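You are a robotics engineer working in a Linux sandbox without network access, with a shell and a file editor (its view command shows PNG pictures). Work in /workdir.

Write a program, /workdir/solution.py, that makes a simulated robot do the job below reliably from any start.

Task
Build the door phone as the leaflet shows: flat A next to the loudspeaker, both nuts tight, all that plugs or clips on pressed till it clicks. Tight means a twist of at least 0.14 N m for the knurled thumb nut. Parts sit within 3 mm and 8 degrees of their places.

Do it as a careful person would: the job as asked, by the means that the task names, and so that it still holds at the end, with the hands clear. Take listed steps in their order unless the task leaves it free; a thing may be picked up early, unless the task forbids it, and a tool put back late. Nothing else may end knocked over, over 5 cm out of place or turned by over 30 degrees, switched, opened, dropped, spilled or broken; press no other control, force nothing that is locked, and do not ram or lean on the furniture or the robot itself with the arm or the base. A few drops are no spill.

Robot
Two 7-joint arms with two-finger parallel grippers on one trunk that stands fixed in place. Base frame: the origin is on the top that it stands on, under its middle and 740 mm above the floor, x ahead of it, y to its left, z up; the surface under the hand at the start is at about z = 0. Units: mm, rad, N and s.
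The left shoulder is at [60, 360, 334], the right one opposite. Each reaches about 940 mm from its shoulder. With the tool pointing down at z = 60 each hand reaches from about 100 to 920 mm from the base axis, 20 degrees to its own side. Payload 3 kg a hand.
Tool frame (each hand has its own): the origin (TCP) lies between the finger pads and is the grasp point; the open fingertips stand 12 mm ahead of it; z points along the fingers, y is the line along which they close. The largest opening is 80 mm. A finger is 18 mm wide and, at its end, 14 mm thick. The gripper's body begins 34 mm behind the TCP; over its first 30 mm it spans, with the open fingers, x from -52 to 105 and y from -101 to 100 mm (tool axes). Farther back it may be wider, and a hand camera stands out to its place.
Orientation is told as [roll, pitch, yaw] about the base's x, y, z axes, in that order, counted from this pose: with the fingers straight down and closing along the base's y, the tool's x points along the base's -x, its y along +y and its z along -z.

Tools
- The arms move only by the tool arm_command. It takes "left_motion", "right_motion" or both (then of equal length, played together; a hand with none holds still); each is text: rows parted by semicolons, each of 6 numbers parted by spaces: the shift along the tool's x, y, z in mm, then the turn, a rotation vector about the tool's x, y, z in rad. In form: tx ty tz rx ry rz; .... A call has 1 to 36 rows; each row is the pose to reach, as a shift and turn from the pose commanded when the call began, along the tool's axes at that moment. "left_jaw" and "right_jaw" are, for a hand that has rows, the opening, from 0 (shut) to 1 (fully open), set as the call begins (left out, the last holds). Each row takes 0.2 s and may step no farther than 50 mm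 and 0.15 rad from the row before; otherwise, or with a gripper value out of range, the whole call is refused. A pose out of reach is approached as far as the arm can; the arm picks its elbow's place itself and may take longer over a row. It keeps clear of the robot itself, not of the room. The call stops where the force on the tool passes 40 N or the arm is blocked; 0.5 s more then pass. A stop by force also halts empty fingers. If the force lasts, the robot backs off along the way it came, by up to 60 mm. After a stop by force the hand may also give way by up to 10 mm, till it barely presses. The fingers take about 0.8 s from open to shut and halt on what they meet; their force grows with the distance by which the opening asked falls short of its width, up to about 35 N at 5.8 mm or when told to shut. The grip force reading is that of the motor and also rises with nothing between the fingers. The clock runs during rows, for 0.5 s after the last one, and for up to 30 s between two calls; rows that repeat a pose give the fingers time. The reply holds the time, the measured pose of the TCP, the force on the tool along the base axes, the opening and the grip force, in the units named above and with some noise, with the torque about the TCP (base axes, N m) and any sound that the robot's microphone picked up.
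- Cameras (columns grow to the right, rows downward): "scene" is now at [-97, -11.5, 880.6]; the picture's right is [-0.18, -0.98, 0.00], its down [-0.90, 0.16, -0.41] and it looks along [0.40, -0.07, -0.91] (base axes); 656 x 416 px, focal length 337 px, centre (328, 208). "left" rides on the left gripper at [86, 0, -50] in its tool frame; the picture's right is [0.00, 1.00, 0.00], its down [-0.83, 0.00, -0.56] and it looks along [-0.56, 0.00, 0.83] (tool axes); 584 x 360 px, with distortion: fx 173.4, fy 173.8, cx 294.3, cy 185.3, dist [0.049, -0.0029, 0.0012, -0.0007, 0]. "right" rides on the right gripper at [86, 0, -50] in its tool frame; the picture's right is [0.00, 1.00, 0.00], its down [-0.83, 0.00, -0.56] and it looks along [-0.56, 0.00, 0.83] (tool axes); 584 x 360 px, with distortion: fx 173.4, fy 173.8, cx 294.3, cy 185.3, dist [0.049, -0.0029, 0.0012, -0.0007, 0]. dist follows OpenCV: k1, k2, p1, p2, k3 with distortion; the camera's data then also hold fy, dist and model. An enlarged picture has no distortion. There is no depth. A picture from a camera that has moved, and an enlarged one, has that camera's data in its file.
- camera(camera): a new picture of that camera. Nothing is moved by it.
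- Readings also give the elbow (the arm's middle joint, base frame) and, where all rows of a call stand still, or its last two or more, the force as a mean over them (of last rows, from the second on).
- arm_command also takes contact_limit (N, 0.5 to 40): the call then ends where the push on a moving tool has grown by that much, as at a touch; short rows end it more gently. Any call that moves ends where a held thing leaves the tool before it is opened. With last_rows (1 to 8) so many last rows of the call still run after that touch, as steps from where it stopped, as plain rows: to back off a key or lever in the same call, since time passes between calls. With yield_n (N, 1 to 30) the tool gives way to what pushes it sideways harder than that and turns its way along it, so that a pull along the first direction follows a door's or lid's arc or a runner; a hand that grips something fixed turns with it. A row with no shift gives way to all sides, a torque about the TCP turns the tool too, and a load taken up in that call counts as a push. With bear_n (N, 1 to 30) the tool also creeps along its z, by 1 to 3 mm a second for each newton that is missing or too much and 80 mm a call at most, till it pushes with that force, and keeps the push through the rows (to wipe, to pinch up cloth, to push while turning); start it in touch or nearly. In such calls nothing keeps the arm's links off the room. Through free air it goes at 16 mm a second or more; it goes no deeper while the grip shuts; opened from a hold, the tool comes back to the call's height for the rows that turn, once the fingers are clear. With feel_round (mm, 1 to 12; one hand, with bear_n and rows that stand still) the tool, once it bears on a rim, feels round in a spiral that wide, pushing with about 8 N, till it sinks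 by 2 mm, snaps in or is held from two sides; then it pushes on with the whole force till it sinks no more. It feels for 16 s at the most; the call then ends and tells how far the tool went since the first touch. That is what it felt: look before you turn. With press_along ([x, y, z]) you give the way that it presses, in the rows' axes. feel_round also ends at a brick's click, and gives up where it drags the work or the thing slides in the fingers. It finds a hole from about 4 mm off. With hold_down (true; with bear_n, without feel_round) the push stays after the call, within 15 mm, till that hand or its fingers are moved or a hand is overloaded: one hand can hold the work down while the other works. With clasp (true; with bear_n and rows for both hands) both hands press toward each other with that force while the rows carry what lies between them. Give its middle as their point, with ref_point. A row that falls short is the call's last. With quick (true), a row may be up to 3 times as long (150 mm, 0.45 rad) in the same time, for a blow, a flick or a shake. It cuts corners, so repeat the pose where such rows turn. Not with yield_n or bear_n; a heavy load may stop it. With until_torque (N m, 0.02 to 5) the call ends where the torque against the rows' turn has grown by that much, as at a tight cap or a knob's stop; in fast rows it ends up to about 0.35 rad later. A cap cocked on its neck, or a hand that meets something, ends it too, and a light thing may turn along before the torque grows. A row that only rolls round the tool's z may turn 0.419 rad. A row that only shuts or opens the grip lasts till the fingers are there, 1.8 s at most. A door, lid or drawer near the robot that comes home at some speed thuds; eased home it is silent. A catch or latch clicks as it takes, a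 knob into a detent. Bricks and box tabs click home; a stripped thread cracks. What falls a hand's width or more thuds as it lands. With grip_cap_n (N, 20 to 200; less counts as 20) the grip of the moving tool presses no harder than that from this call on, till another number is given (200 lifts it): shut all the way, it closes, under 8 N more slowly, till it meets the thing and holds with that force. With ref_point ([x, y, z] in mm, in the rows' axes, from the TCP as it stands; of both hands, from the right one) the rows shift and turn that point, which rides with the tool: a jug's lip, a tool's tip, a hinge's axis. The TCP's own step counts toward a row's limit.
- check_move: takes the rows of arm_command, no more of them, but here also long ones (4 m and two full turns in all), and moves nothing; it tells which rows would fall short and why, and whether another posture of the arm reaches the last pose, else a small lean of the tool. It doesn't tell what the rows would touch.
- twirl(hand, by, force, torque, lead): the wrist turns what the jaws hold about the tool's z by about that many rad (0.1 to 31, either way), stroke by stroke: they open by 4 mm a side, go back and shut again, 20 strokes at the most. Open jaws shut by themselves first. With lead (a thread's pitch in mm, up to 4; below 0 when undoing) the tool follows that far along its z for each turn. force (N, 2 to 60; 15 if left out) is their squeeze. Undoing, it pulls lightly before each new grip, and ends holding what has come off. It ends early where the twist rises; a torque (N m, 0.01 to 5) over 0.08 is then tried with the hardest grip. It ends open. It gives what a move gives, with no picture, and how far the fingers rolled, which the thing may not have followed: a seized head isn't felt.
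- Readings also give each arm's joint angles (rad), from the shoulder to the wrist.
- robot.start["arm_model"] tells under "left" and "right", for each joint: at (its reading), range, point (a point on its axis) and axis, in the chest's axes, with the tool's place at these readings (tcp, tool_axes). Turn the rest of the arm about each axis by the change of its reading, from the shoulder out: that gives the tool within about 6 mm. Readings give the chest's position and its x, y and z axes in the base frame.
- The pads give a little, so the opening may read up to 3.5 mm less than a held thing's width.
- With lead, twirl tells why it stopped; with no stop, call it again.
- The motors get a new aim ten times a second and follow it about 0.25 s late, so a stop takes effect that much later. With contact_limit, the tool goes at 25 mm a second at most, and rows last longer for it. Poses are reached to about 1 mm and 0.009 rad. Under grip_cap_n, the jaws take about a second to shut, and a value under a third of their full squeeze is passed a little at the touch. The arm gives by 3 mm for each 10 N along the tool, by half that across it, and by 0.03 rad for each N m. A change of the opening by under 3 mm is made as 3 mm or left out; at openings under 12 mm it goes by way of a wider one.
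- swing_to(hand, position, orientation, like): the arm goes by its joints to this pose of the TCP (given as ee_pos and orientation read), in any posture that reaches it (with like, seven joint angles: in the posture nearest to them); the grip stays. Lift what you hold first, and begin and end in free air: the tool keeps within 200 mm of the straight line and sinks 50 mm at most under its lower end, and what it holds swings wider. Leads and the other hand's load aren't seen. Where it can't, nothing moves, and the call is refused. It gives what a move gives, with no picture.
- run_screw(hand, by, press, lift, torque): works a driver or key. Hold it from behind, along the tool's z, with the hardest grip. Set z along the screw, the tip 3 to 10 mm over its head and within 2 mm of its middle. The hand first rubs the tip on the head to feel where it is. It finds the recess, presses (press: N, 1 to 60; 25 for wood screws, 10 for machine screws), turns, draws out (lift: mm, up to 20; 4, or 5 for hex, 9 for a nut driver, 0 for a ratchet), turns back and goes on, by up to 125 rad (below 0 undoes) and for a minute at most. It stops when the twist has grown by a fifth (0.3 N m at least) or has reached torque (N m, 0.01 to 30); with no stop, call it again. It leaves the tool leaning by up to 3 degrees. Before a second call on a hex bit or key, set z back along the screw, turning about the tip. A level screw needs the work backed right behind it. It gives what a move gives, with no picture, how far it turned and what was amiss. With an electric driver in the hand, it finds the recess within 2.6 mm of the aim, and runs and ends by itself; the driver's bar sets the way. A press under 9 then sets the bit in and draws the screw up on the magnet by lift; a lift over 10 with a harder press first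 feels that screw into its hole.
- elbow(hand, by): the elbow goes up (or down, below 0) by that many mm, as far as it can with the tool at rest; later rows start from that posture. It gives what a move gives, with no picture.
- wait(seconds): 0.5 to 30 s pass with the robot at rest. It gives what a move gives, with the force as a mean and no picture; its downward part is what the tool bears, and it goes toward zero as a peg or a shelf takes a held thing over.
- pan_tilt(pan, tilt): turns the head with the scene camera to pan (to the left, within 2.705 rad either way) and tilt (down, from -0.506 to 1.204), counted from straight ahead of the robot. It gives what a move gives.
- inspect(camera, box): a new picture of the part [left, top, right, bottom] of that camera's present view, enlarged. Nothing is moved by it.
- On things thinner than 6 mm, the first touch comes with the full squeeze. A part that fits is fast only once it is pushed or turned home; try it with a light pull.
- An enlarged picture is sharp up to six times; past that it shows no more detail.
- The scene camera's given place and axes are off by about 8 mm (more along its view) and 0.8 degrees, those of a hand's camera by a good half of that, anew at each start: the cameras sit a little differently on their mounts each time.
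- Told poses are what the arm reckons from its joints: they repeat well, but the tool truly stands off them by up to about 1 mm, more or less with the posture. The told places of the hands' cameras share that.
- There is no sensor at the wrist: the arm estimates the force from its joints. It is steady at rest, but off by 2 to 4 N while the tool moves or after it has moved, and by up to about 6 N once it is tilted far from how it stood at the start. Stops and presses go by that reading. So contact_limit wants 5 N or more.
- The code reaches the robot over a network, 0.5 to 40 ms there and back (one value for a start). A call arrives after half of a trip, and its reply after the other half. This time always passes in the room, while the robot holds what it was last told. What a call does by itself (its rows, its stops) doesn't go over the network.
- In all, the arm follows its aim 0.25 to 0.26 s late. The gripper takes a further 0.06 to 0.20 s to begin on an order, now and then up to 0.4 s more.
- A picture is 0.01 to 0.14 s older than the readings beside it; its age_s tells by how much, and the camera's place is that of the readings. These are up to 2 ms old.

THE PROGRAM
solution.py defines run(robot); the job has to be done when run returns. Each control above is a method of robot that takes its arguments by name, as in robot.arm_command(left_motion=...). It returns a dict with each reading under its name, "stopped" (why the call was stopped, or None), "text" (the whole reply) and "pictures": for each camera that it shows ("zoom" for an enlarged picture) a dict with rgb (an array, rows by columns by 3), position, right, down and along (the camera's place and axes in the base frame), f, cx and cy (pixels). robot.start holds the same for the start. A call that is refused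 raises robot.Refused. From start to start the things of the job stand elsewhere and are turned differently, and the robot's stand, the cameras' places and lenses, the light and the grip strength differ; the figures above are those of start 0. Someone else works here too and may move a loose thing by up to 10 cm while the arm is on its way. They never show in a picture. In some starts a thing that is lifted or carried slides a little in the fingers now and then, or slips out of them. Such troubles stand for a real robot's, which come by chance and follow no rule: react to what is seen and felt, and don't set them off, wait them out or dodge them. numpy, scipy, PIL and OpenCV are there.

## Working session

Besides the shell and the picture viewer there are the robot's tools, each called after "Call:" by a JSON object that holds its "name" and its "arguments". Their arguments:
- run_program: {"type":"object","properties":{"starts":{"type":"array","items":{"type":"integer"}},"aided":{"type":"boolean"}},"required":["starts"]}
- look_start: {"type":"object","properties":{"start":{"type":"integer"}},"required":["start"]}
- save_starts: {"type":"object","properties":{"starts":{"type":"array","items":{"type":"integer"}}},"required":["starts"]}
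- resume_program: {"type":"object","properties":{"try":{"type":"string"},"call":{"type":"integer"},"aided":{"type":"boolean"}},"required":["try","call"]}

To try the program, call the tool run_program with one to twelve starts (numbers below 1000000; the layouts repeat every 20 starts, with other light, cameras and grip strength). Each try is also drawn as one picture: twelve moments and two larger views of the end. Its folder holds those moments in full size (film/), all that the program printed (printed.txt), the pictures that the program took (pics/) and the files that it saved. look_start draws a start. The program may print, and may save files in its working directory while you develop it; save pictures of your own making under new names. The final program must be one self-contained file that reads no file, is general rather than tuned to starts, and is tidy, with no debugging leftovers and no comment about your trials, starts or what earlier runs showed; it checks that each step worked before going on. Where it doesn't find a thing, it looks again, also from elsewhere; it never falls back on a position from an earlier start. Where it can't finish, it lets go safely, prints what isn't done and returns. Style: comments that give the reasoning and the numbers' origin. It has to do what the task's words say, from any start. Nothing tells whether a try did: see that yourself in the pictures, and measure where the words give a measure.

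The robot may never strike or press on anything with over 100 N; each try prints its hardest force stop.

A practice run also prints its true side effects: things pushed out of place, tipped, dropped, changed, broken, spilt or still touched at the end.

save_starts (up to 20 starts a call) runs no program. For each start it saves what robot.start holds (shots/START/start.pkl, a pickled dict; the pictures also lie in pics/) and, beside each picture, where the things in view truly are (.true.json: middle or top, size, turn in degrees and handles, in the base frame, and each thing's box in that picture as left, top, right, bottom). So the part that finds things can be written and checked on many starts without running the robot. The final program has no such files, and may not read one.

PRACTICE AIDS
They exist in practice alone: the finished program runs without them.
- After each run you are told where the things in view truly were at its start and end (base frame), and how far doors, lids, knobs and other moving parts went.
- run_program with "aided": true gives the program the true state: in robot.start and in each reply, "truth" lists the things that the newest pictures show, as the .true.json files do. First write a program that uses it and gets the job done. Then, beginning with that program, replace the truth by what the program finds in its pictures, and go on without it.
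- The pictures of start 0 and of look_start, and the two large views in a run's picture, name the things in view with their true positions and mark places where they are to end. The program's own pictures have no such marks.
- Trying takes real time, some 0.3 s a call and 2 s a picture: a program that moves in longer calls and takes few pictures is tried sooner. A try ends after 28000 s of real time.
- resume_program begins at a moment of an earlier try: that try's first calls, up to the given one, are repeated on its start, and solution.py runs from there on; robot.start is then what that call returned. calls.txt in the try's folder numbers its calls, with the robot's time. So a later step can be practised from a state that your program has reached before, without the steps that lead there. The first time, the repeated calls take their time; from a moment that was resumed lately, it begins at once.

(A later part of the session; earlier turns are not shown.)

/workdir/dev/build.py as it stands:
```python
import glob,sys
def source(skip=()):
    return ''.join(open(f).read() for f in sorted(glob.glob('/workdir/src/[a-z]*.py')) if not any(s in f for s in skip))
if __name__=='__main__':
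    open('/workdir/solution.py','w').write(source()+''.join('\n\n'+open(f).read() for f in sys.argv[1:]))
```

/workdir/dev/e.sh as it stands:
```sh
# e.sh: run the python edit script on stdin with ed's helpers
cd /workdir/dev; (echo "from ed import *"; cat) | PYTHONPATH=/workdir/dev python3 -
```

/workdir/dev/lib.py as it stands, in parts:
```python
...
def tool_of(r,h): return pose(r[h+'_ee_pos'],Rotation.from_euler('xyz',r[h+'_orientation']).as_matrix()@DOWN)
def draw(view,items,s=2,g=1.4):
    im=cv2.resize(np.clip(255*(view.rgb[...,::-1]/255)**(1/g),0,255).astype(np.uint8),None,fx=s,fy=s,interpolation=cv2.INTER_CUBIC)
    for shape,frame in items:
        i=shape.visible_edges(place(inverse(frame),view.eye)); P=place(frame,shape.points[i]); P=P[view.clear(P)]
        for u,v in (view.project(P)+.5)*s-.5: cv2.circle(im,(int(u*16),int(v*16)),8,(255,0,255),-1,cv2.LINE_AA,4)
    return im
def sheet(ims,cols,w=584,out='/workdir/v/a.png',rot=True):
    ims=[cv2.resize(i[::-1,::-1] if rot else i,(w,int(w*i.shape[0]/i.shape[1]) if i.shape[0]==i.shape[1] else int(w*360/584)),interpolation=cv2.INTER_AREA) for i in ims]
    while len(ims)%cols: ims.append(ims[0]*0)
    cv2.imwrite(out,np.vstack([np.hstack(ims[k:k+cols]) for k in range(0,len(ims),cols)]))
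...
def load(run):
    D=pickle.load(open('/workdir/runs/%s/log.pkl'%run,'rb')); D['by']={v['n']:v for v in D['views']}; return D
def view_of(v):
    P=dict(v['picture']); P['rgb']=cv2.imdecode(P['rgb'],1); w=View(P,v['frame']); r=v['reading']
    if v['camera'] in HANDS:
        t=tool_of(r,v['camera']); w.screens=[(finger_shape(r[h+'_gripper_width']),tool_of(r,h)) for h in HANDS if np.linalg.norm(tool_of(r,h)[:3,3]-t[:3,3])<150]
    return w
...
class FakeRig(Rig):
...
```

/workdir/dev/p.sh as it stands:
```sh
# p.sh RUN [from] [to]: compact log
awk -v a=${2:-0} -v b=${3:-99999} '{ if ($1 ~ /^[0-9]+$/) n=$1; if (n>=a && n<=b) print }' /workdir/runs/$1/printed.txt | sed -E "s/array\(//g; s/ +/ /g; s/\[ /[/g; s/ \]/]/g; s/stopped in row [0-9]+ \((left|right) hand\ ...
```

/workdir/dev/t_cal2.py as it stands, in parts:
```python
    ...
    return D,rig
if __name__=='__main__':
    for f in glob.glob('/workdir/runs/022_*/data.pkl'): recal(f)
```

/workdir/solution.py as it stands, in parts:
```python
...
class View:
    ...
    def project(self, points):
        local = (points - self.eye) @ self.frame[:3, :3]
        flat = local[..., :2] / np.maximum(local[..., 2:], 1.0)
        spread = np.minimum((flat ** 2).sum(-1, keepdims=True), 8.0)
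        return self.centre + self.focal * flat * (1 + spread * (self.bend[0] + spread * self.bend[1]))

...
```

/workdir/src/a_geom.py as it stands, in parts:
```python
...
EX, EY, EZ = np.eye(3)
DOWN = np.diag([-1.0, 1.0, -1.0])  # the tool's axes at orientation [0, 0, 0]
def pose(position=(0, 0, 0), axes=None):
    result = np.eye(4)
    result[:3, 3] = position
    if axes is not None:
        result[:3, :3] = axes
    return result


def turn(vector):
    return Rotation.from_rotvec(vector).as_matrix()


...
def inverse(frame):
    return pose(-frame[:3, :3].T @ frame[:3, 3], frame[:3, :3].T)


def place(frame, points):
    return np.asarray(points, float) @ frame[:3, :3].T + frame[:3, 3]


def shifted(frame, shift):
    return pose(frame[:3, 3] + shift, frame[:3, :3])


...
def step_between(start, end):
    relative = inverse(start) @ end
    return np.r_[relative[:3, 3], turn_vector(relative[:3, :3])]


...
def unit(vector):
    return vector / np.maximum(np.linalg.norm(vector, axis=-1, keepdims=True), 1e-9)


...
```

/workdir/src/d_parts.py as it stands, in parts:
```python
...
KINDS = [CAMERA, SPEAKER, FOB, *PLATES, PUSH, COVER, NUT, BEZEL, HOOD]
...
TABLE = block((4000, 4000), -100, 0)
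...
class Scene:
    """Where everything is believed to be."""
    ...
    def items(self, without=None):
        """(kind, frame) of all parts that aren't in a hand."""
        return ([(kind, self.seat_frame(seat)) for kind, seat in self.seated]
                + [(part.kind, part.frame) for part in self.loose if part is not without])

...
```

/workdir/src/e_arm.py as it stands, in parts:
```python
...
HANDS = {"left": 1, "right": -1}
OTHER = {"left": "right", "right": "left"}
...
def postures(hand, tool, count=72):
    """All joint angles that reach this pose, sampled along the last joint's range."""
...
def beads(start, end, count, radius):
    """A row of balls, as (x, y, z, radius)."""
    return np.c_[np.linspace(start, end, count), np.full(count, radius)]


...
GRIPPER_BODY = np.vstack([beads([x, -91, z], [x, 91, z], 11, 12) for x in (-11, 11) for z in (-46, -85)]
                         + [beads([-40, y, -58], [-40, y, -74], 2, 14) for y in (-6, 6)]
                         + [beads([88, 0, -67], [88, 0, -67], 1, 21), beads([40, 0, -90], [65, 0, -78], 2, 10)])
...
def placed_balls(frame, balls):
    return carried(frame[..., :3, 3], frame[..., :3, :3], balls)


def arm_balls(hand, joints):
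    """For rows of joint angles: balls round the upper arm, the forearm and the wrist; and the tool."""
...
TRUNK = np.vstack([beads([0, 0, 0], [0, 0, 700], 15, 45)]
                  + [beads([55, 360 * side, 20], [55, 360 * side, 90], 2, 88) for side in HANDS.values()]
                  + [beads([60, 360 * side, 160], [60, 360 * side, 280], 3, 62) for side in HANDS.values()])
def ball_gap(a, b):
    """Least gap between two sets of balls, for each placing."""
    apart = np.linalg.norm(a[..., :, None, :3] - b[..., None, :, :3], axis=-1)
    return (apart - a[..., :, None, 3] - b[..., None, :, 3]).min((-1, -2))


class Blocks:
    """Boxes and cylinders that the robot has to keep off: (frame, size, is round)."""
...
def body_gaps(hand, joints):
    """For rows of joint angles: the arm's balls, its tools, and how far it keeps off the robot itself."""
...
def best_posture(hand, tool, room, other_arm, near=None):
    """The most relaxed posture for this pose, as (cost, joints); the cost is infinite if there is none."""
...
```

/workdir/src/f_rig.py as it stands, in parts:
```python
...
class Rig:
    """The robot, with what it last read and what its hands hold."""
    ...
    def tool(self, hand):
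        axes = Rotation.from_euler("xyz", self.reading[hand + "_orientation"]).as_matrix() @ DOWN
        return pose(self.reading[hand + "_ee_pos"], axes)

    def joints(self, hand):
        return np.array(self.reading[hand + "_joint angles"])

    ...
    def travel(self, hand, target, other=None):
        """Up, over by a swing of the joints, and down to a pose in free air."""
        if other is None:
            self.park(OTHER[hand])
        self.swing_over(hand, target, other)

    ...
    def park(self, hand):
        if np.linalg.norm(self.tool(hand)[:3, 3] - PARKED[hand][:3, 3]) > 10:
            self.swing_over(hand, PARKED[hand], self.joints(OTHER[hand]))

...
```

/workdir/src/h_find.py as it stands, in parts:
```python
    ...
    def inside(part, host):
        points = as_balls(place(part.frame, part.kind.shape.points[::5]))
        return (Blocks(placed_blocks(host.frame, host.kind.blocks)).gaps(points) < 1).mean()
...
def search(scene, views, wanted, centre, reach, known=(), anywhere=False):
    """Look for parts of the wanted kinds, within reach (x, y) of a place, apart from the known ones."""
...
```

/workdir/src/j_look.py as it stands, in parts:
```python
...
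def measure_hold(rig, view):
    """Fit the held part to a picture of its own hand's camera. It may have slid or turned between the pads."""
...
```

```bash
cd /workdir; cat src/e_arm.py
```

```text
# ---------------------------------------------------------------------------
# The arms: joints, bodies, and their distance to things
# ---------------------------------------------------------------------------

HANDS = {"left": 1, "right": -1}
OTHER = {"left": "right", "right": "left"}
# Link lengths as arm_model gives them, each in the frame of the joint before it.
UPPER_ARM, FOREARM, WRIST = np.array([[82.5, 0, 316], [-82.5, 0, 384], [-88, 0, 207]])
LOWEST = np.array([-2.862, -1.728, -2.862, 0.105, -2.862, -0.576, -3.648])
HIGHEST = np.array([2.862, 1.728, 2.862, 3.037, 2.862, 3.124, 2.077])
FINGERTIP = 12.0  # ahead of the TCP
FULL_OPENING = 80.0
# Ways round: over the parts, ahead and away from the trunk, or back and away from the leaflet.
DETOURS = ([0, 0, 20], [0, 0, 100], [120, 0, 60], [-90, 0, 60], [120, 0, 220], [-120, 0, 180], [240, 0, 150])


def shoulder(hand):
    return np.array([60.0, 360.0 * HANDS[hand], 334.0])


def about(axis, angles):
    """Rotations about y (axis 1) or z (axis 2), one for each angle."""
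    i, j = (axis + 1) % 3, (axis + 2) % 3
    result = np.zeros(np.shape(angles) + (3, 3))
    result[..., axis, axis] = 1
    result[..., i, i] = result[..., j, j] = np.cos(angles)
    result[..., j, i] = np.sin(angles)
    result[..., i, j] = -np.sin(angles)
    return result


def wrapped(angle):
    return (angle + np.pi) % (2 * np.pi) - np.pi


def mirrored(hand, joints):
    """The left arm counts its joints 1, 3, 5 and 7 the other way round."""
    return joints * np.array([-HANDS[hand], 1] * 4)[:7]


def postures(hand, tool, count=72):
    """All joint angles that reach this pose, sampled along the last joint's range."""
    q7 = np.linspace(LOWEST[6], HIGHEST[6], count)
    wrist = tool[:3, :3] @ about(2, HANDS[hand] * q7)
    span = tool[:3, 3] - wrist @ WRIST - shoulder(hand)
    upper, fore = np.linalg.norm(UPPER_ARM), np.linalg.norm(FOREARM)
    stretched = np.arctan2(UPPER_ARM[0], UPPER_ARM[2]) - np.arctan2(FOREARM[0], FOREARM[2])
    found = []
    with np.errstate(invalid="ignore"):
        q4 = stretched + np.arccos(((span ** 2).sum(1) - upper ** 2 - fore ** 2) / (2 * upper * fore))
        in_forearm = about(1, -q4) @ UPPER_ARM + FOREARM
        in_wrist = np.einsum("nji,nj->ni", wrist, span)
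        swing = np.arccos(in_forearm[:, 2] / np.hypot(in_wrist[:, 0], in_wrist[:, 2]))
        for side in (1, -1):
            q6 = wrapped(side * swing - np.arctan2(in_wrist[:, 0], in_wrist[:, 2]) - 1.3) + 1.3
            bent = np.einsum("nij,nj->ni", about(1, q6), in_wrist)
            q5 = wrapped(np.arctan2(0, in_forearm[:, 0]) - np.arctan2(bent[:, 1], bent[:, 0]))
            top = wrist @ about(1, -q6) @ about(2, -q5) @ about(1, -q4)
            for lean in (1, -1):
                found.append(np.c_[np.arctan2(lean * top[:, 1, 2], lean * top[:, 0, 2]),
                                   lean * np.arccos(np.clip(top[:, 2, 2], -1, 1)),
                                   np.arctan2(lean * top[:, 2, 1], -lean * top[:, 2, 0]),
                                   q4, q5, q6, -HANDS[hand] * q7])
        joints = mirrored(hand, np.vstack(found))
        return joints[((joints >= LOWEST) & (joints <= HIGHEST)).all(1)]


def beads(start, end, count, radius):
    """A row of balls, as (x, y, z, radius)."""
    return np.c_[np.linspace(start, end, count), np.full(count, radius)]


def carried(origins, axes, balls):
    """Balls given in a link's frame, for many placings of that link."""
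    centres = origins[..., None, :] + balls[..., :3] @ np.swapaxes(axes, -1, -2)
    return np.concatenate([centres, np.broadcast_to(balls[..., 3:], centres.shape[:-1] + (1,))], -1)


# The gripper's body, the block on its back and its camera, as the other hand's camera shows them.
GRIPPER_BODY = np.vstack([beads([x, -91, z], [x, 91, z], 11, 12) for x in (-11, 11) for z in (-46, -85)]
                         + [beads([-40, y, -58], [-40, y, -74], 2, 14) for y in (-6, 6)]
                         + [beads([88, 0, -67], [88, 0, -67], 1, 21), beads([40, 0, -90], [65, 0, -78], 2, 10)])


# A finger from its tip back to the body, as (z, inner face, outer face, half width); y counts from the pad.
FINGER = ((12, 0, 14, 9), (6, 0, 15, 9), (0, 0, 15, 9), (-6, 0, 15, 9), (-12, 9, 19, 10), (-22, 14, 26, 10),
          (-34, 12, 26, 10))
# Points 3 mm apart on the finger's end, and round each section farther back.
FINGER_POINTS = np.array([[x * half, inner + y * (outer - inner), z, 0] for z, inner, outer, half in FINGER
                          for x in np.linspace(-1, 1, 7 if z == FINGERTIP else 4)
                          for y in np.linspace(0, 1, 6 if z == FINGERTIP else 4)
                          if z == FINGERTIP or abs(x) == 1 or y in (0, 1)])


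def finger_balls(opening):
    one = FINGER_POINTS + np.multiply.outer(opening, [[0, 0.5, 0, 0]])
    return np.concatenate([one, one * [1, -1, 1, 1]], -2)


def finger_blocks(opening):
    return [block((2 * half, outer - inner), low, high, (0, side * (opening + inner + outer) / 2))
            for side in (-1, 1) for low, high, inner, outer, half in ((-6, 12, 0, 15, 9), (-34, -6, 4, 26, 10))]


def finger_shape(opening):
    faces = []
    for side in (-1, 1):
        items = ["dark"]
        for z, inner, outer, half in FINGER[::-1]:
            items += [rect(2 * half, outer - inner, z, (0, side * (opening + inner + outer) / 2)), "dark"]
        faces += sweep(*items)
    return Shape(faces, spacing=50)


def placed_balls(frame, balls):
    return carried(frame[..., :3, 3], frame[..., :3, :3], balls)


def arm_balls(hand, joints):
    """For rows of joint angles: balls round the upper arm, the forearm and the wrist; and the tool."""
    q = mirrored(hand, np.atleast_2d(joints))
    root = np.broadcast_to(shoulder(hand), (len(q), 3))
    turret = about(2, q[:, 0])
    upper = turret @ about(1, q[:, 1]) @ about(2, q[:, 2])
    elbow = root + upper @ UPPER_ARM
    fore = upper @ about(1, q[:, 3])
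    pivot = elbow + fore @ FOREARM
    twisted = fore @ about(2, q[:, 4])
    wrist = twisted @ about(1, q[:, 5])
    tools = np.tile(np.eye(4), (len(q), 1, 1))
    tools[:, :3, 3], tools[:, :3, :3] = pivot + wrist @ WRIST, wrist @ about(2, q[:, 6])
    inner = np.concatenate([carried(root, turret, beads([0, -70, 0], [0, 70, 0], 3, 58)),
                            carried(root, upper, beads([0, 0, 70], [0, 0, 210], 3, 58))], 1)
    middle = np.concatenate([carried(elbow, fore, beads([0, -55, 0], [0, 55, 0], 3, 58)),
                             carried(elbow, fore, beads([-82, 0, 90], [-82, 0, 170], 2, 58)),
                             carried(pivot, twisted, beads([0, 70, -160], [0, 85, -70], 3, 32))], 1)
    outer = np.concatenate([carried(pivot, twisted, beads([0, 0, 0], [0, 75, 0], 2, 52)),
                            carried(pivot, wrist, beads([-88, 0, -10], [-88, 0, 75], 3, 46))], 1)
    return inner, middle, outer, tools


# The camera's pole, and the arms' fixed columns, which are wider at the foot.
TRUNK = np.vstack([beads([0, 0, 0], [0, 0, 700], 15, 45)]
                  + [beads([55, 360 * side, 20], [55, 360 * side, 90], 2, 88) for side in HANDS.values()]
                  + [beads([60, 360 * side, 160], [60, 360 * side, 280], 3, 62) for side in HANDS.values()])


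def ball_gap(a, b):
    """Least gap between two sets of balls, for each placing."""
    apart = np.linalg.norm(a[..., :, None, :3] - b[..., None, :, :3], axis=-1)
    return (apart - a[..., :, None, 3] - b[..., None, :, 3]).min((-1, -2))


class Blocks:
    """Boxes and cylinders that the robot has to keep off: (frame, size, is round)."""

    def __init__(self, blocks):
        self.blocks = [(inverse(frame), np.divide(size, 2), is_round) for frame, size, is_round in blocks]

    @staticmethod
    def distance(points, back, half, is_round):
        x, y, z = np.abs(back[:3, :3] @ points.T + back[:3, 3:])
        beyond = np.array([np.hypot(x, y) - half[0], z - half[2]] if is_round else [x - half[0], y - half[1], z - half[2]])
        return np.sqrt((np.maximum(beyond, 0) ** 2).sum(0)) + np.minimum(beyond.max(0), 0)

    def gaps(self, balls, enough=60.0):
        """Each ball's gap to the nearest block; wider gaps than are enough aren't told apart."""
        points = balls[..., :3].reshape(-1, 3)
        low, high = points.min(0), points.max(0)
        middle, span = (low + high) / 2, (high - low) / 2
        reach = enough + balls[..., 3].max()
        least = np.full(len(points), reach)
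        for back, half, is_round in self.blocks:
            if (np.abs(place(back, middle)) - np.abs(back[:3, :3]) @ span - half < reach).all():
                least = np.minimum(least, self.distance(points, back, half, is_round))
        return least.reshape(balls.shape[:-1]) - balls[..., 3]

    def gap(self, balls, enough=60.0):
        return self.gaps(balls, enough).min(-1)


def as_balls(points):
    return np.c_[points, np.zeros(len(points))]


def shortfall(value, wanted):
    """0 from the wanted value on, 1 at nothing."""
    return np.maximum(0, 1 - value / wanted) ** 2


def body_gaps(hand, joints):
    """For rows of joint angles: the arm's balls, its tools, and how far it keeps off the robot itself."""
    inner, middle, outer, tools = arm_balls(hand, joints)
    gripper = placed_balls(tools, np.vstack([GRIPPER_BODY, beads([0, -50, 0], [0, 50, 0], 2, 15)]))
    # The controller stops at about 10 mm by these balls, but at up to 50 mm between wrist and shoulder.
    gaps = np.min([ball_gap(outer, inner) - 35, ball_gap(gripper, inner) - 10,
                   ball_gap(np.concatenate([middle, outer, gripper], 1), TRUNK) - 10], 0)
    return np.concatenate([inner, middle, outer, gripper], 1), tools, gaps


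def obstacle(hand, joints):
    """An arm as the other one has to see it: the controller gives its shoulder a wide berth."""
    balls = body_gaps(hand, joints)[0][0]
    balls[:3, 3] += 35
    return balls


def is_regular(joints):
    """The controller gets stuck with the upper arm or forearm rolled over, and in a fully folded arm."""
    return (np.abs(joints[..., [2, 4]]) < 1.9).all(-1) & (joints[..., 3] < 2.93)


def best_posture(hand, tool, room, other_arm, near=None):
    """The most relaxed posture for this pose, as (cost, joints); the cost is infinite if there is none."""
    joints = postures(hand, tool)
    joints = joints[is_regular(joints)]
    margins = np.minimum(joints - LOWEST, HIGHEST - joints)
    costs = (3 * shortfall(margins, 0.35).sum(1) + 0.3 * joints[:, 2] ** 2 + 0.15 * joints[:, 4] ** 2
             + 6 * np.maximum(joints[:, 3] - 2.45, 0) ** 2 + 3 * shortfall(joints[:, 3], 1.1))
    ranks = costs if near is None else costs + (joints - near) ** 2 @ ([0.1] * 6 + [0.02])
    order, best = np.argsort(ranks), (np.inf, np.inf, None)
    # The easiest few first; where they are hemmed in, the elbow is swung farther out.
    for batch in (order[:3], order[3:36:3]):
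        if len(batch) and ranks[batch[0]] < best[0] - 0.2:
            balls, _, gaps = body_gaps(hand, joints[batch])
            links = balls[:, :-len(GRIPPER_BODY) - 2]
            gaps = np.min([gaps, room.gap(links) - 10, ball_gap(balls, other_arm) - 10], 0)
            crowding = np.where(gaps > 0, 2 * shortfall(gaps, 40), np.inf)
            best = min(best, *zip(ranks[batch] + crowding, costs[batch] + crowding, joints[batch]), key=lambda x: x[0])
    return best[1:]


def route_between(hand, start, end, is_clear, depth):
    """Postures to swing to in turn, or None. A swing that isn't clear is split at a point above its straight line."""
    if is_clear(start, end):
        return [end]
    for detour in DETOURS if depth else ():
        via, goal = (start + end) / 2, arm_balls(hand, [start, end])[3][:, :3, 3].mean(0) + detour
        for _ in range(5):
            tips = arm_balls(hand, via + 0.001 * np.eye(8, 7))[3][:, :3, 3]
            via = via + np.linalg.pinv((tips[:7] - tips[7]).T / 0.001) @ (goal - tips[7])
        if is_regular(via) and body_gaps(hand, via)[2][0] > 5 and ((via > LOWEST + 0.05) & (via < HIGHEST - 0.05)).all():
            first = route_between(hand, start, via, is_clear, depth - 1)
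            second = first and route_between(hand, via, end, is_clear, depth - 1)
            if second:
                return first + second
    return None
```

```bash
cd /workdir/dev; grep -n "" ../runs/029_start0/calls.txt | sed -n '186,191p' | cut -c1-220; cat > t_gap.py <<'EOF'
from lib import *
def report(run,n,hand,stop):
    D=load(run); v=max((v for v in D['views'] if v['n']<n),key=lambda v:v['n']); r=v['reading']
    T=tool_of(r,hand); T[:3,3]=stop; q0=np.array(r[hand+'_joint angles']); qs=postures(hand,T,720); q=qs[np.argmin(((qs-q0)**2).sum(1))]
    qo=np.array(r[OTHER[hand]+'_joint angles'])
    i,m,o,t=arm_balls(hand,q); g=placed_balls(t,GRIPPER_BODY); oi,om,oo,ot=arm_balls(OTHER[hand],qo)
    print(run,n,'q',q,'other',qo,'x axis',T[:3,0],'z',T[:3,2])
    for a,A in dict(inner=i,middle=m,outer=o,grip=g).items():
        print('  ',a,{b:int(ball_gap(A,B)[0]) for b,B in dict(pole=TRUNK[:15],foot=TRUNK[15:19],col=TRUNK[19:],o_sh=oi[0,:3],o_up=oi[0,3:],o_mid=om[0],o_out=oo[0],own=i[0]).items()})
if __name__=='__main__':
  report('029_start0',190,'left',[252.3,-405.1,101.4])
  report('029_start1',128,'right',[206.9,248.3,39.7])
  report('029_start1',137,'right',[212.1,258.6,38.7])
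  report('029_start1',146,'right',[207.1,248.8,27])
  report('029_start1',157,'right',[207.1,249.1,43.1])
EOF
python3 t_gap.py; W=200 bash p.sh 029_start1 120 172 | grep -v "^fob"
```

```text
186:186 269.4 s arm_command
187:187 270.1 s arm_command
188:188 270.1 s inspect
189:189 272.3 s arm_command
190:190 273.0 s arm_command
191:191 275.5 s arm_command
029_start0 190 q [ 1.11  0.97  0.26  1.26 -0.05  0.73 -0.73] other [-0.06 -0.69 -0.04  2.   -0.03  1.82 -0.1 ] x axis [ 0.41  0.87 -0.26] z [-0.11 -0.24 -0.97]
   inner {'pole': 142, 'foot': 98, 'col': -66, 'o_sh': 397, 'o_up': 462, 'o_mid': 458, 'o_out': 534, 'own': -116}
   middle {'pole': 35, 'foot': 263, 'col': 211, 'o_sh': 141, 'o_up': 213, 'o_mid': 303, 'o_out': 340, 'own': 18}
   outer {'pole': 273, 'foot': 119, 'col': 93, 'o_sh': 82, 'o_up': 158, 'o_mid': 363, 'o_out': 339, 'own': 409}
   grip {'pole': 327, 'foot': 29, 'col': 37, 'o_sh': 117, 'o_up': 187, 'o_mid': 440, 'o_out': 488, 'own': 537}
029_start1 128 q [ 1.52  0.74 -0.34  2.09 -0.82 -0.29 -2.25] other [-0.08 -0.68 -0.03  2.   -0.02  1.83 -0.11] x axis [0.23 0.83 0.51] z [ 0.13  0.49 -0.86]
   inner {'pole': 126, 'foot': 98, 'col': -66, 'o_sh': 416, 'o_up': 465, 'o_mid': 436, 'o_out': 607, 'own': -116}
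   middle {'pole': -12, 'foot': 251, 'col': 239, 'o_sh': 170, 'o_up': 246, 'o_mid': 283, 'o_out': 420, 'own': 18}
   outer {'pole': 83, 'foot': 96, 'col': 110, 'o_sh': 110, 'o_up': 209, 'o_mid': 395, 'o_out': 503, 'own': 322}
   grip {'pole': 188, 'foot': 17, 'col': 62, 'o_sh': 155, 'o_up': 238, 'o_mid': 476, 'o_out': 550, 'own': 509}
029_start1 137 q [ 1.23  0.73 -0.04  2.08 -0.71 -0.24 -2.51] other [-0.08 -0.68 -0.03  2.   -0.02  1.83 -0.11] x axis [0.24 0.83 0.5 ] z [ 0.05  0.51 -0.86]
   inner {'pole': 148, 'foot': 98, 'col': -66, 'o_sh': 426, 'o_up': 481, 'o_mid': 454, 'o_out': 604, 'own': -116}
   middle {'pole': 30, 'foot': 241, 'col': 239, 'o_sh': 192, 'o_up': 270, 'o_mid': 318, 'o_out': 413, 'own': 18}
   outer {'pole': 79, 'foot': 100, 'col': 114, 'o_sh': 119, 'o_up': 218, 'o_mid': 406, 'o_out': 495, 'own': 329}
   grip {'pole': 199, 'foot': 16, 'col': 59, 'o_sh': 151, 'o_up': 234, 'o_mid': 474, 'o_out': 547, 'own': 516}
029_start1 146 q [ 1.51  0.76 -0.3   2.1  -0.66 -0.29 -2.4 ] other [-0.08 -0.68 -0.03  2.   -0.02  1.83 -0.11] x axis [0.24 0.83 0.5 ] z [ 0.14  0.48 -0.87]
   inner {'pole': 123, 'foot': 98, 'col': -66, 'o_sh': 412, 'o_up': 462, 'o_mid': 434, 'o_out': 605, 'own': -116}
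   middle {'pole': -15, 'foot': 237, 'col': 238, 'o_sh': 165, 'o_up': 243, 'o_mid': 284, 'o_out': 424, 'own': 18}
   outer {'pole': 66, 'foot': 92, 'col': 110, 'o_sh': 114, 'o_up': 213, 'o_mid': 404, 'o_out': 512, 'own': 325}
   grip {'pole': 190, 'foot': 17, 'col': 65, 'o_sh': 167, 'o_up': 248, 'o_mid': 488, 'o_out': 561, 'own': 513}
029_start1 157 q [ 1.47  0.71 -0.27  2.11 -0.75 -0.26 -2.34] other [-0.08 -0.68 -0.03  2.   -0.02  1.83 -0.11] x axis [0.24 0.83 0.5 ] z [ 0.13  0.48 -0.87]
   inner {'pole': 132, 'foot': 98, 'col': -66, 'o_sh': 421, 'o_up': 471, 'o_mid': 440, 'o_out': 608, 'own': -116}
   middle {'pole': -4, 'foot': 247, 'col': 240, 'o_sh': 175, 'o_up': 250, 'o_mid': 287, 'o_out': 419, 'own': 18}
   outer {'pole': 74, 'foot': 96, 'col': 109, 'o_sh': 106, 'o_up': 205, 'o_mid': 391, 'o_out': 498, 'own': 321}
   grip {'pole': 191, 'foot': 16, 'col': 59, 'o_sh': 151, 'o_up': 234, 'o_mid': 472, 'o_out': 546, 'own': 511}
 123 189 look r True True 0.79 [213.2 270 9.4] moved 0.2 err[0.2 1. -0.6] tilt 0/0 yaw 74/74
 126 192 look r False True 0.81 [213.2 270.1 9.6] moved 0.2 err[0.2 1.1 -0.4] tilt 0/0 yaw 74/74
 128 194 > arm_c r [206.9 248.3 39.7] F [1.8 -0.1 1.4] right hand out of reach, approached as far as the arm can: row 8 (row 8: the arm would meet the robot's body; short by 6.0 mm and 0.0 rad)
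 129 195 == take fob reader (291s)
 133 202 look r True True 0.80 [213.1 270 9.4] moved 0.2 err[0.1 1. -0.6] tilt 0/0 yaw 74/74
 135 204 look r False True 0.76 [212.9 270.1 9.5] moved 0.3 err[-0.1 1.1 -0.5] tilt 0/0 yaw 74/74
 137 207 > arm_c r [212.1 258.6 38.7] F [0.7 0.6 1.1] right hand out of reach, approached as far as the arm can: row 9 (row 9: the arm would meet the robot's body; short by 5.0 mm and 0.0 rad)
 138 208 == take fob reader (305s)
 142 215 look r True True 0.78 [213.3 269.9 9.3] moved 0.5 err[0.3 0.9 -0.7] tilt 0/0 yaw 74/74
 144 217 look r False True 0.80 [213.3 270.1 9.5] moved 0.3 err[0.3 1.1 -0.5] tilt 0/0 yaw 74/74
 146 220 > arm_c r [207.1 248.8 27.] F [-0.1 0 0.3] right hand out of reach, approached as far as the arm can: row 12 (row 12: the arm would meet the robot's body; short by 3.0 mm and 0.0 rad)
 147 221 == take fob reader (319s)
 151 228 look r True True 0.79 [213.3 269.9 9.4] moved 0.2 err[0.3 0.9 -0.6] tilt 0/0 yaw 74/74
 154 230 look r False True 0.81 [213.2 270.2 9.5] moved 0.3 err[0.2 1.2 -0.5] tilt 0/0 yaw 74/74
 157 234 > arm_c r [207.1 249.1 43.1] F [0.2 -0.6 1.3] right hand out of reach, approached as far as the arm can: row 8 (row 8: the arm would meet the robot's body; short by 3.0 mm and 0.0 rad)
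 158 235 == take fob reader (333s)
 163 246 look r True True 0.79 [212.9 269.4 9.3] moved 0.8 err[-0.1 0.4 -0.7] tilt 0/0 yaw 73/74
 166 248 look r False True 0.79 [213.1 269.6 9.5] moved 0.3 err[0.1 0.6 -0.5] tilt 0/0 yaw 74/74
 169 254 gripped r w27.3/28 open +12.0 lean 29/29 [0 -19.82 23.33]
 172 256 hold 0.95 change [0.81 0.25 0.35 0 0 0.01] err[-0.5 0.7 -0.1] tilt 0/0 yaw 74/74
 172 256 == seat_part fob reader (352s)
```

```bash
cd /workdir/dev; cat > probe.py <<'EOF'

import pickle,re
def run(robot):
    rig=Rig(robot,Scene()); out=[]
    for h in HANDS: rig.park(h)
    base=np.array([60,-360,0.])
    for hand in HANDS:
        rig.travel(hand,pose([380,-250 if hand=='left' else -360,250],DOWN))
        T0=rig.tool(hand)
        for az in ((0,45,-35) if hand=='left' else (0,50,-50)):
            d=turn(EZ*np.radians(az))@EX
            for yaw,tip,z in itertools.product((0,45,90,-45,-90),(0,0.5),(20,70,130)):
                if hand=='right' and tip==0 and z!=20: continue
                axes=turn(np.cross(EZ,d)*tip)@turn(EZ*np.radians(az+yaw))@DOWN
                A=pose(base+300*d+z*EZ,axes); B=pose(base+60*d+z*EZ,axes)
                rows=[step_between(T0,shifted(A,(250-z)*EZ)),step_between(T0,A),step_between(T0,B)]
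                try: t=robot.check_move(**{hand+'_motion':';'.join(' '.join('%.4f'%x for x in r) for r in rows)})['text']
                except robot.Refused as e: t='REF '+str(e)
                out.append((hand,az,yaw,tip,z,A,B,t))
        rig.park(hand)
    pickle.dump(out,open('probe.pkl','wb')); print(out[0][-1]); print(out[-1][-1])
EOF
cd ..; python3 dev/build.py dev/probe.py
```

```text
(no output)
```

Call:
{"name": "run_program", "arguments": {"starts": [0], "aided": true}}

```text
start 0: the program ran to its end; ended at 16 s after 156 calls; force stops 0; side effects: none; picture: runs/030_start0/film.png
truly, at the start (base frame, mm): round loudspeaker middle [256.0, 124.0, 17.0], turned 19.0 degrees; red name plate middle [303.0, -411.0, 22.0], turned -109.0 degrees; teal name plate middle [369.0, -93.0, 22.0], turned -175.0 degrees; door phone cover middle [425.0, -70.0, 24.0], turned -90.0 degrees; camera module middle [164.0, 95.0, 15.0], turned 136.0 degrees; fob reader middle [159.0, 175.0, 10.0], turned 102.0 degrees; steel bell push middle [352.0, -262.0, 16.0], turned 127.0 degrees; steel bell push middle [391.0, -353.0, 16.0], turned -91.0 degrees; knurled thumb nut middle [366.0, -192.0, 17.0], turned 179.0 degrees; knurled thumb nut middle [380.0, -313.0, 17.0], turned -34.0 degrees; lens bezel middle [304.0, -495.0, 6.0], turned 120.0 degrees; rain hood middle [383.0, 243.0, 35.0], turned -55.0 degrees; door phone leaflet middle [583.0, -70.0, 133.0], turned -90.0 degrees; green job board middle [340.0, -70.0, 9.0], turned -90.0 degrees; door phone chassis middle [290.0, -70.0, 30.0], turned -90.0 degrees
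truly, at the end (base frame, mm): round loudspeaker middle [256.0, 124.0, 17.0], turned 19.0 degrees; red name plate middle [303.0, -411.0, 22.0], turned -109.0 degrees; yellow name plate middle [243.0, -424.0, 22.0], turned -115.0 degrees; teal name plate middle [369.0, -93.0, 22.0], turned -175.0 degrees; door phone cover middle [425.0, -70.0, 24.0], turned -90.0 degrees; camera module middle [164.0, 95.0, 15.0], turned 136.0 degrees; fob reader middle [159.0, 175.0, 10.0], turned 102.0 degrees; steel bell push middle [352.0, -262.0, 16.0], turned 127.0 degrees; steel bell push middle [171.0, -490.0, 7.0], turned 1.0 degrees; steel bell push middle [391.0, -353.0, 16.0], turned -91.0 degrees; knurled thumb nut middle [366.0, -192.0, 17.0], turned 179.0 degrees; knurled thumb nut middle [380.0, -313.0, 17.0], turned -34.0 degrees; lens bezel middle [304.0, -495.0, 6.0], turned 120.0 degrees; rain hood middle [383.0, 243.0, 35.0], turned -55.0 degrees
left hand would fall short: row 3 (row 3: the arm would meet the robot's body; short by 152.0 mm and 0.0 rad; no clear posture reaches the last pose from here)
right hand would fall short: row 3 (row 3: joint 4, 7 at its end (1 is at the shoulder); short by 118.0 mm and 0.0 rad; no clear posture reaches the last pose from here)
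```

```bash
cd /workdir/dev; cat > t_probe.py <<'EOF'
from lib import *
import re
P=pickle.load(open('../runs/030_start0/probe.pkl','rb')); base=np.array([60,-360,0.])
for hand,az,yaw,tip,z,A,B,t in P:
    if 'row 1' in t or 'row 2' in t: continue
    m=re.search(r"row 3: (.*?); short by (\S+) mm and (\S+) rad",t)
    if not m or 'body' not in m.group(1): continue
    s=float(m.group(2)); T=shifted(B,unit(A[:3,3]-B[:3,3])*s)
    g=placed_balls(T,np.vstack([GRIPPER_BODY,beads([0,-50,0],[0,50,0],2,15)])); d=np.hypot(*(g[:,:2]-base[:2]).T)-g[:,3]; k=d.argmin()
    c,q=best_posture(hand,T,Blocks([TABLE]),TRUNK[:1]*0+[0,0,-999,1]); 
    print(hand[0],'az%4d yaw%4d tip%.1f z%4d'%(az,yaw,tip,z),'r %3d'%(60+s),'grip dist %3d at z %3d ball %2d'%(d[k],g[k,2],k),'model', 'ok %d'%body_gaps(hand,q)[2][0] if q is not None else 'no')
EOF
python3 t_probe.py | awk '{print}' | cut -c1-90 | pr -2 -t -w 180
```

```text
l az   0 yaw   0 tip0.0 z  20 r 212 grip dist 103 at z	87 ball 48 model ok 10		  r az	 0 yaw -90 tip0.5 z  20 r 169 grip dist	 99 at z 103 ball  0 model no
l az   0 yaw   0 tip0.0 z  70 r 212 grip dist 103 at z 137 ball 48 model ok 18		  r az	 0 yaw -90 tip0.5 z  70 r 168 grip dist	 98 at z 153 ball  0 model no
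l az   0 yaw -45 tip0.0 z  70 r 168 grip dist  99 at z 116 ball 22 model ok 8		  r az	50 yaw	 0 tip0.0 z  20 r 213 grip dist 104 at z  87 ball 48 model no
l az   0 yaw -90 tip0.0 z  20 r 207 grip dist 104 at z	66 ball	 0 model ok 12		  r az	50 yaw	 0 tip0.5 z  20 r 166 grip dist	 99 at z 120 ball 48 model no
l az   0 yaw -90 tip0.0 z  70 r 206 grip dist 103 at z 116 ball	 0 model ok 13		  r az	50 yaw	45 tip0.0 z  20 r 166 grip dist	 97 at z  66 ball 32 model no
l az  45 yaw   0 tip0.0 z  20 r 214 grip dist 104 at z	87 ball 48 model ok 10		  r az	50 yaw	45 tip0.5 z  20 r 141 grip dist 100 at z  36 ball 52 model no
l az  45 yaw   0 tip0.0 z  70 r 214 grip dist 104 at z 137 ball 48 model ok 18		  r az	50 yaw	45 tip0.5 z  70 r 177 grip dist 135 at z 144 ball 32 model no
l az  45 yaw   0 tip0.5 z  20 r 168 grip dist 101 at z 120 ball 48 model ok 11		  r az	50 yaw	90 tip0.0 z  20 r 209 grip dist 106 at z  66 ball 10 model no
l az  45 yaw -45 tip0.0 z  20 r 168 grip dist  99 at z	66 ball 22 model ok 5		  r az	50 yaw	90 tip0.5 z  20 r 171 grip dist 101 at z 103 ball 10 model no
l az  45 yaw -45 tip0.0 z  70 r 168 grip dist  99 at z 116 ball 22 model ok 9		  r az	50 yaw	90 tip0.5 z  70 r 177 grip dist 107 at z 153 ball 10 model no
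l az  45 yaw -45 tip0.5 z  20 r 144 grip dist 103 at z	36 ball 51 model ok 10		  r az	50 yaw	90 tip0.5 z 130 r 167 grip dist	 97 at z 213 ball 10 model no
l az  45 yaw -90 tip0.0 z  20 r 208 grip dist 105 at z	66 ball	 0 model ok 11		  r az	50 yaw -45 tip0.0 z  20 r 177 grip dist 107 at z  66 ball 22 model no
l az  45 yaw -90 tip0.0 z  70 r 208 grip dist 105 at z 116 ball	 0 model ok 13		  r az	50 yaw -45 tip0.5 z  20 r 141 grip dist 100 at z  36 ball 51 model no
l az  45 yaw -90 tip0.5 z  20 r 172 grip dist 102 at z 103 ball	 0 model ok 8		  r az	50 yaw -90 tip0.0 z  20 r 204 grip dist 101 at z  66 ball 22 model no
l az  45 yaw -90 tip0.5 z  70 r 171 grip dist 101 at z 153 ball	 0 model ok 17		  r az	50 yaw -90 tip0.5 z  20 r 171 grip dist 101 at z 103 ball  0 model no
r az   0 yaw   0 tip0.0 z  20 r 210 grip dist 101 at z	87 ball 48 model no		  r az -50 yaw	 0 tip0.0 z  20 r 204 grip dist	 95 at z  87 ball 48 model no
r az   0 yaw   0 tip0.5 z  20 r 165 grip dist  98 at z 120 ball 48 model no		  r az -50 yaw	 0 tip0.5 z  20 r 159 grip dist	 92 at z 120 ball 48 model no
r az   0 yaw   0 tip0.5 z  70 r 179 grip dist 112 at z 170 ball 48 model no		  r az -50 yaw	 0 tip0.5 z 130 r 177 grip dist 110 at z 230 ball 48 model no
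r az   0 yaw   0 tip0.5 z 130 r 168 grip dist 101 at z 230 ball 48 model no		  r az -50 yaw	45 tip0.0 z  20 r 164 grip dist	 95 at z  66 ball 32 model no
r az   0 yaw  45 tip0.0 z  20 r 168 grip dist  99 at z	66 ball 32 model no		  r az -50 yaw	45 tip0.5 z  20 r 135 grip dist	 94 at z  36 ball 52 model no
r az   0 yaw  45 tip0.5 z  20 r 141 grip dist 100 at z	36 ball 52 model no		  r az -50 yaw	45 tip0.5 z  70 r 179 grip dist 136 at z 144 ball 32 model ok 37
r az   0 yaw  45 tip0.5 z  70 r 180 grip dist 137 at z 144 ball 32 model no		  r az -50 yaw	45 tip0.5 z 130 r 177 grip dist 135 at z 204 ball 32 model no
r az   0 yaw  45 tip0.5 z 130 r 168 grip dist 126 at z 146 ball 52 model no		  r az -50 yaw	90 tip0.5 z  20 r 164 grip dist	 94 at z 103 ball 10 model no
r az   0 yaw  90 tip0.0 z  20 r 206 grip dist 103 at z	66 ball 10 model no		  r az -50 yaw	90 tip0.5 z  70 r 179 grip dist 109 at z 153 ball 10 model ok 25
r az   0 yaw  90 tip0.5 z  20 r 169 grip dist  99 at z 103 ball 10 model no		  r az -50 yaw	90 tip0.5 z 130 r 174 grip dist 104 at z 213 ball 32 model no
r az   0 yaw  90 tip0.5 z  70 r 179 grip dist 109 at z 153 ball 10 model no		  r az -50 yaw -45 tip0.0 z  20 r 167 grip dist	 98 at z  66 ball 22 model no
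r az   0 yaw  90 tip0.5 z 130 r 168 grip dist  98 at z 213 ball 10 model no		  r az -50 yaw -45 tip0.5 z  70 r 180 grip dist 137 at z 144 ball 22 model no
r az   0 yaw -45 tip0.0 z  20 r 173 grip dist 103 at z	66 ball 22 model no		  r az -50 yaw -45 tip0.5 z 130 r 170 grip dist 128 at z 146 ball 51 model no
r az   0 yaw -45 tip0.5 z  20 r 137 grip dist  96 at z	36 ball 51 model no		  r az -50 yaw -90 tip0.0 z  20 r 197 grip dist	 94 at z  66 ball 22 model no
r az   0 yaw -45 tip0.5 z  70 r 178 grip dist 135 at z 144 ball 22 model no		  r az -50 yaw -90 tip0.5 z  20 r 164 grip dist	 94 at z 103 ball  0 model no
r az   0 yaw -45 tip0.5 z 130 r 168 grip dist 126 at z 146 ball 51 model no		  r az -50 yaw -90 tip0.5 z  70 r 162 grip dist	 92 at z 153 ball  0 model no
r az   0 yaw -90 tip0.0 z  20 r 203 grip dist 100 at z	66 ball	 0 model no
```

```bash
cd /workdir/dev; bash e.sh <<'EOF'
sub('src/e_arm.py',('''# The camera's pole, and the arms' fixed columns, which are wider at the foot.
TRUNK = np.vstack([beads([0, 0, 0], [0, 0, 700], 15, 45)]
                  + [beads([55, 360 * side, 20], [55, 360 * side, 90], 2, 88) for side in HANDS.values()]
                  + [beads([60, 360 * side, 160], [60, 360 * side, 280], 3, 62) for side in HANDS.values()])
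''','''# The camera's pole and the arms' columns; check_move shows that the controller keeps 100 mm from a column's axis.
TRUNK = np.vstack([beads([0, 0, 0], [0, 0, 700], 15, 45)]
                  + [beads([60, 354 * side, 25], [60, 354 * side, 225], 6, 94) for side in HANDS.values()])
'''))
EOF
cat > t_hood.py <<'EOF'
from lib import *
ims=[]
for run,n in (('029_start8',610),('029_start8',615),('029_start5',579),('029_start5',575)):
    v=load(run)['by'][n]; w=view_of(v); ims.append(draw(w,[],2,2.2))
sheet(ims,2,800)
EOF
python3 t_hood.py
```

```text
(no output)
```

View /workdir/v/a.png

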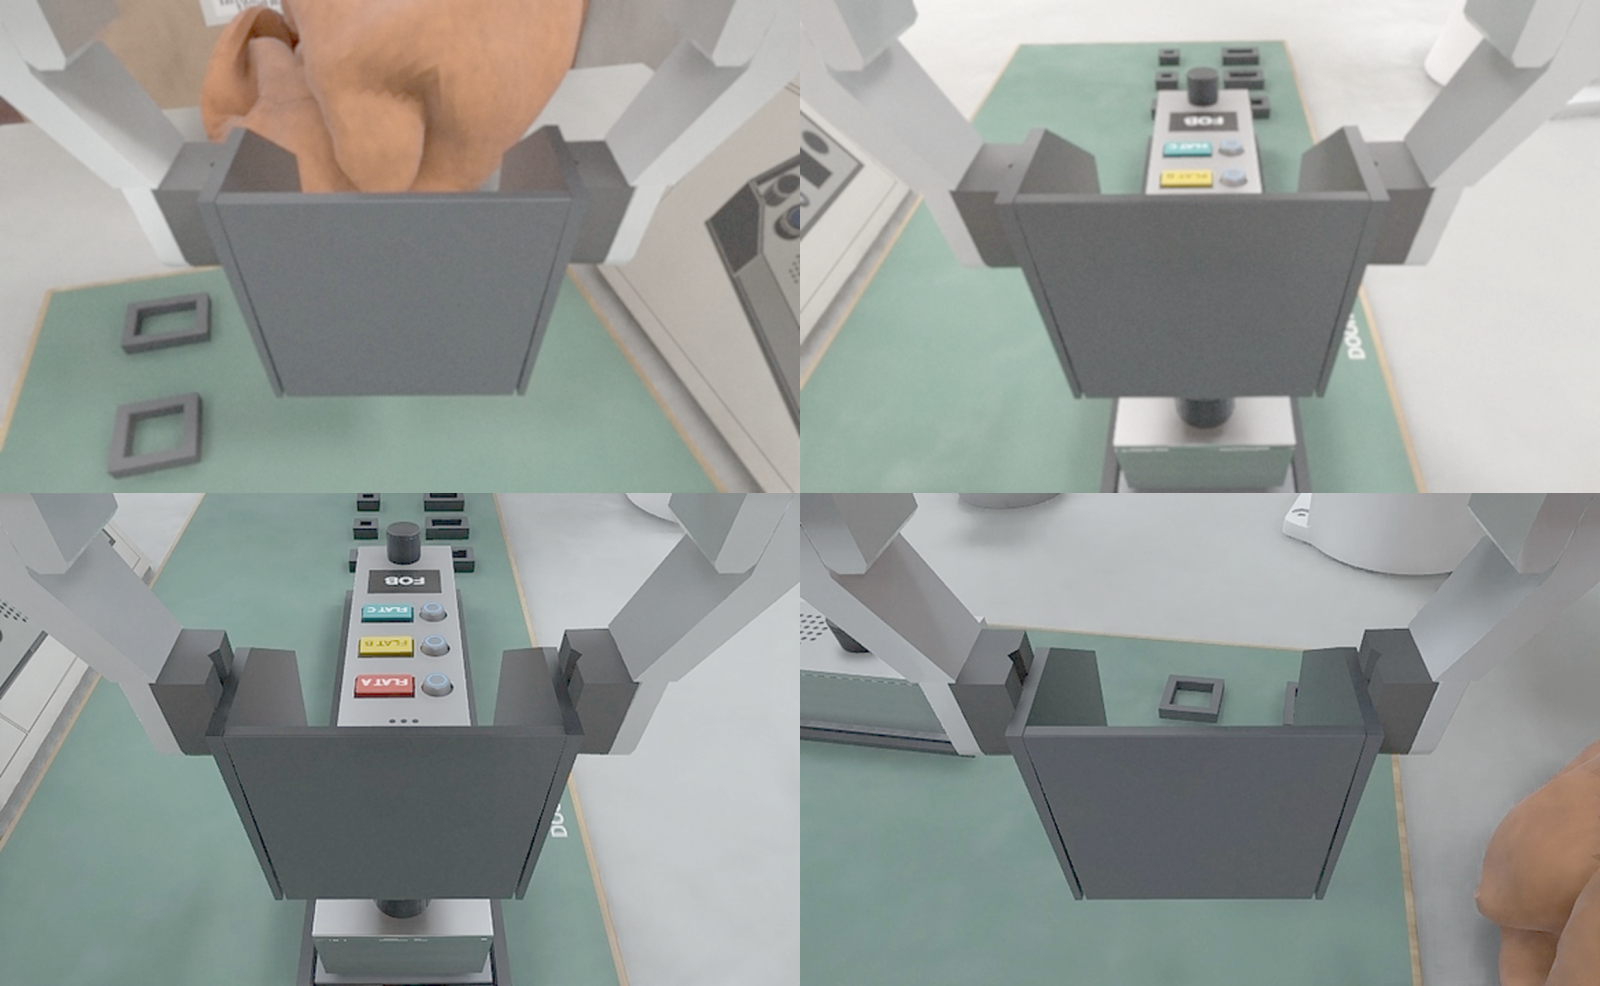

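```bash
cd /workdir/dev; cat > t_hold.py <<'EOF'
# t_hold.py KIND RUN...: replay measure_hold on all views with that kind in hand
from lib import *
def truth_of(v,p):
    n={'name plate A':'red','name plate B':'yellow','name plate C':'teal'}.get(p.kind.name,p.kind.name); c=[t for t in v['truth'] if n in t['name']]
    return min(c,key=lambda t:np.linalg.norm(p.middle-t['centre'])) if c else None
_fit=fit_edges; L=[]
def fit_edges(*a,**k):
    r=_fit(*a,**k); L.append(r); return r
for run in [d.split('/')[-1] for a in sys.argv[2:] for d in sorted(glob.glob('/workdir/runs/%s*'%a))]:
    for v in load(run)['views']:
        st=v['state']
        if not st['held'] or sys.argv[1] not in KINDS[st['held']['kind']].name or v['camera']!=st['held']['hand']: continue
        rig=FakeRig(st,v['reading']); w=view_of(v); p=rig.held; T=rig.tool(p.hand); E=T@inverse(p.hold)
        if not w.inside(w.project(place(E,p.kind.shape.middle)),60): continue
        del L[:]
        try: measure_hold(rig,w)
        except Trouble: pass
        t=truth_of(v,p)
        print(run[4:],v['n'],'%.2f'%p.score,'err',(p.middle-t['centre']).round(1) if t else '',' | '.join('%.2f %s'%(f.found,step_between(E,f.frame)[[0,2,4]]) for f in L))
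EOF
export OPENBLAS_NUM_THREADS=1; python3 t_hold.py hood 028 029_start5 029_start8 | cut -c1-200
```

```text
start7 775 0.84 err [ 0.   0.1 -0.2] 
start7 780 0.79 err [-0.2  0.4  0. ] 
start7 784 0.80 err [-0.3 -0.2 -0.1] 
start5 575 0.84 err [-0.5 -0.   0.3] 
start5 579 0.81 err [-0.3 -0.4 -0.3] 
start5 584 0.79 err [-0.6 -0.4  0. ] 
start8 610 0.78 err [-0.1 -0.7 -0.4] 
start8 615 0.71 err [-0.5 -2.2 -3.1] 
start8 619 0.71 err [-0.5 -2.  -3.3] 
```

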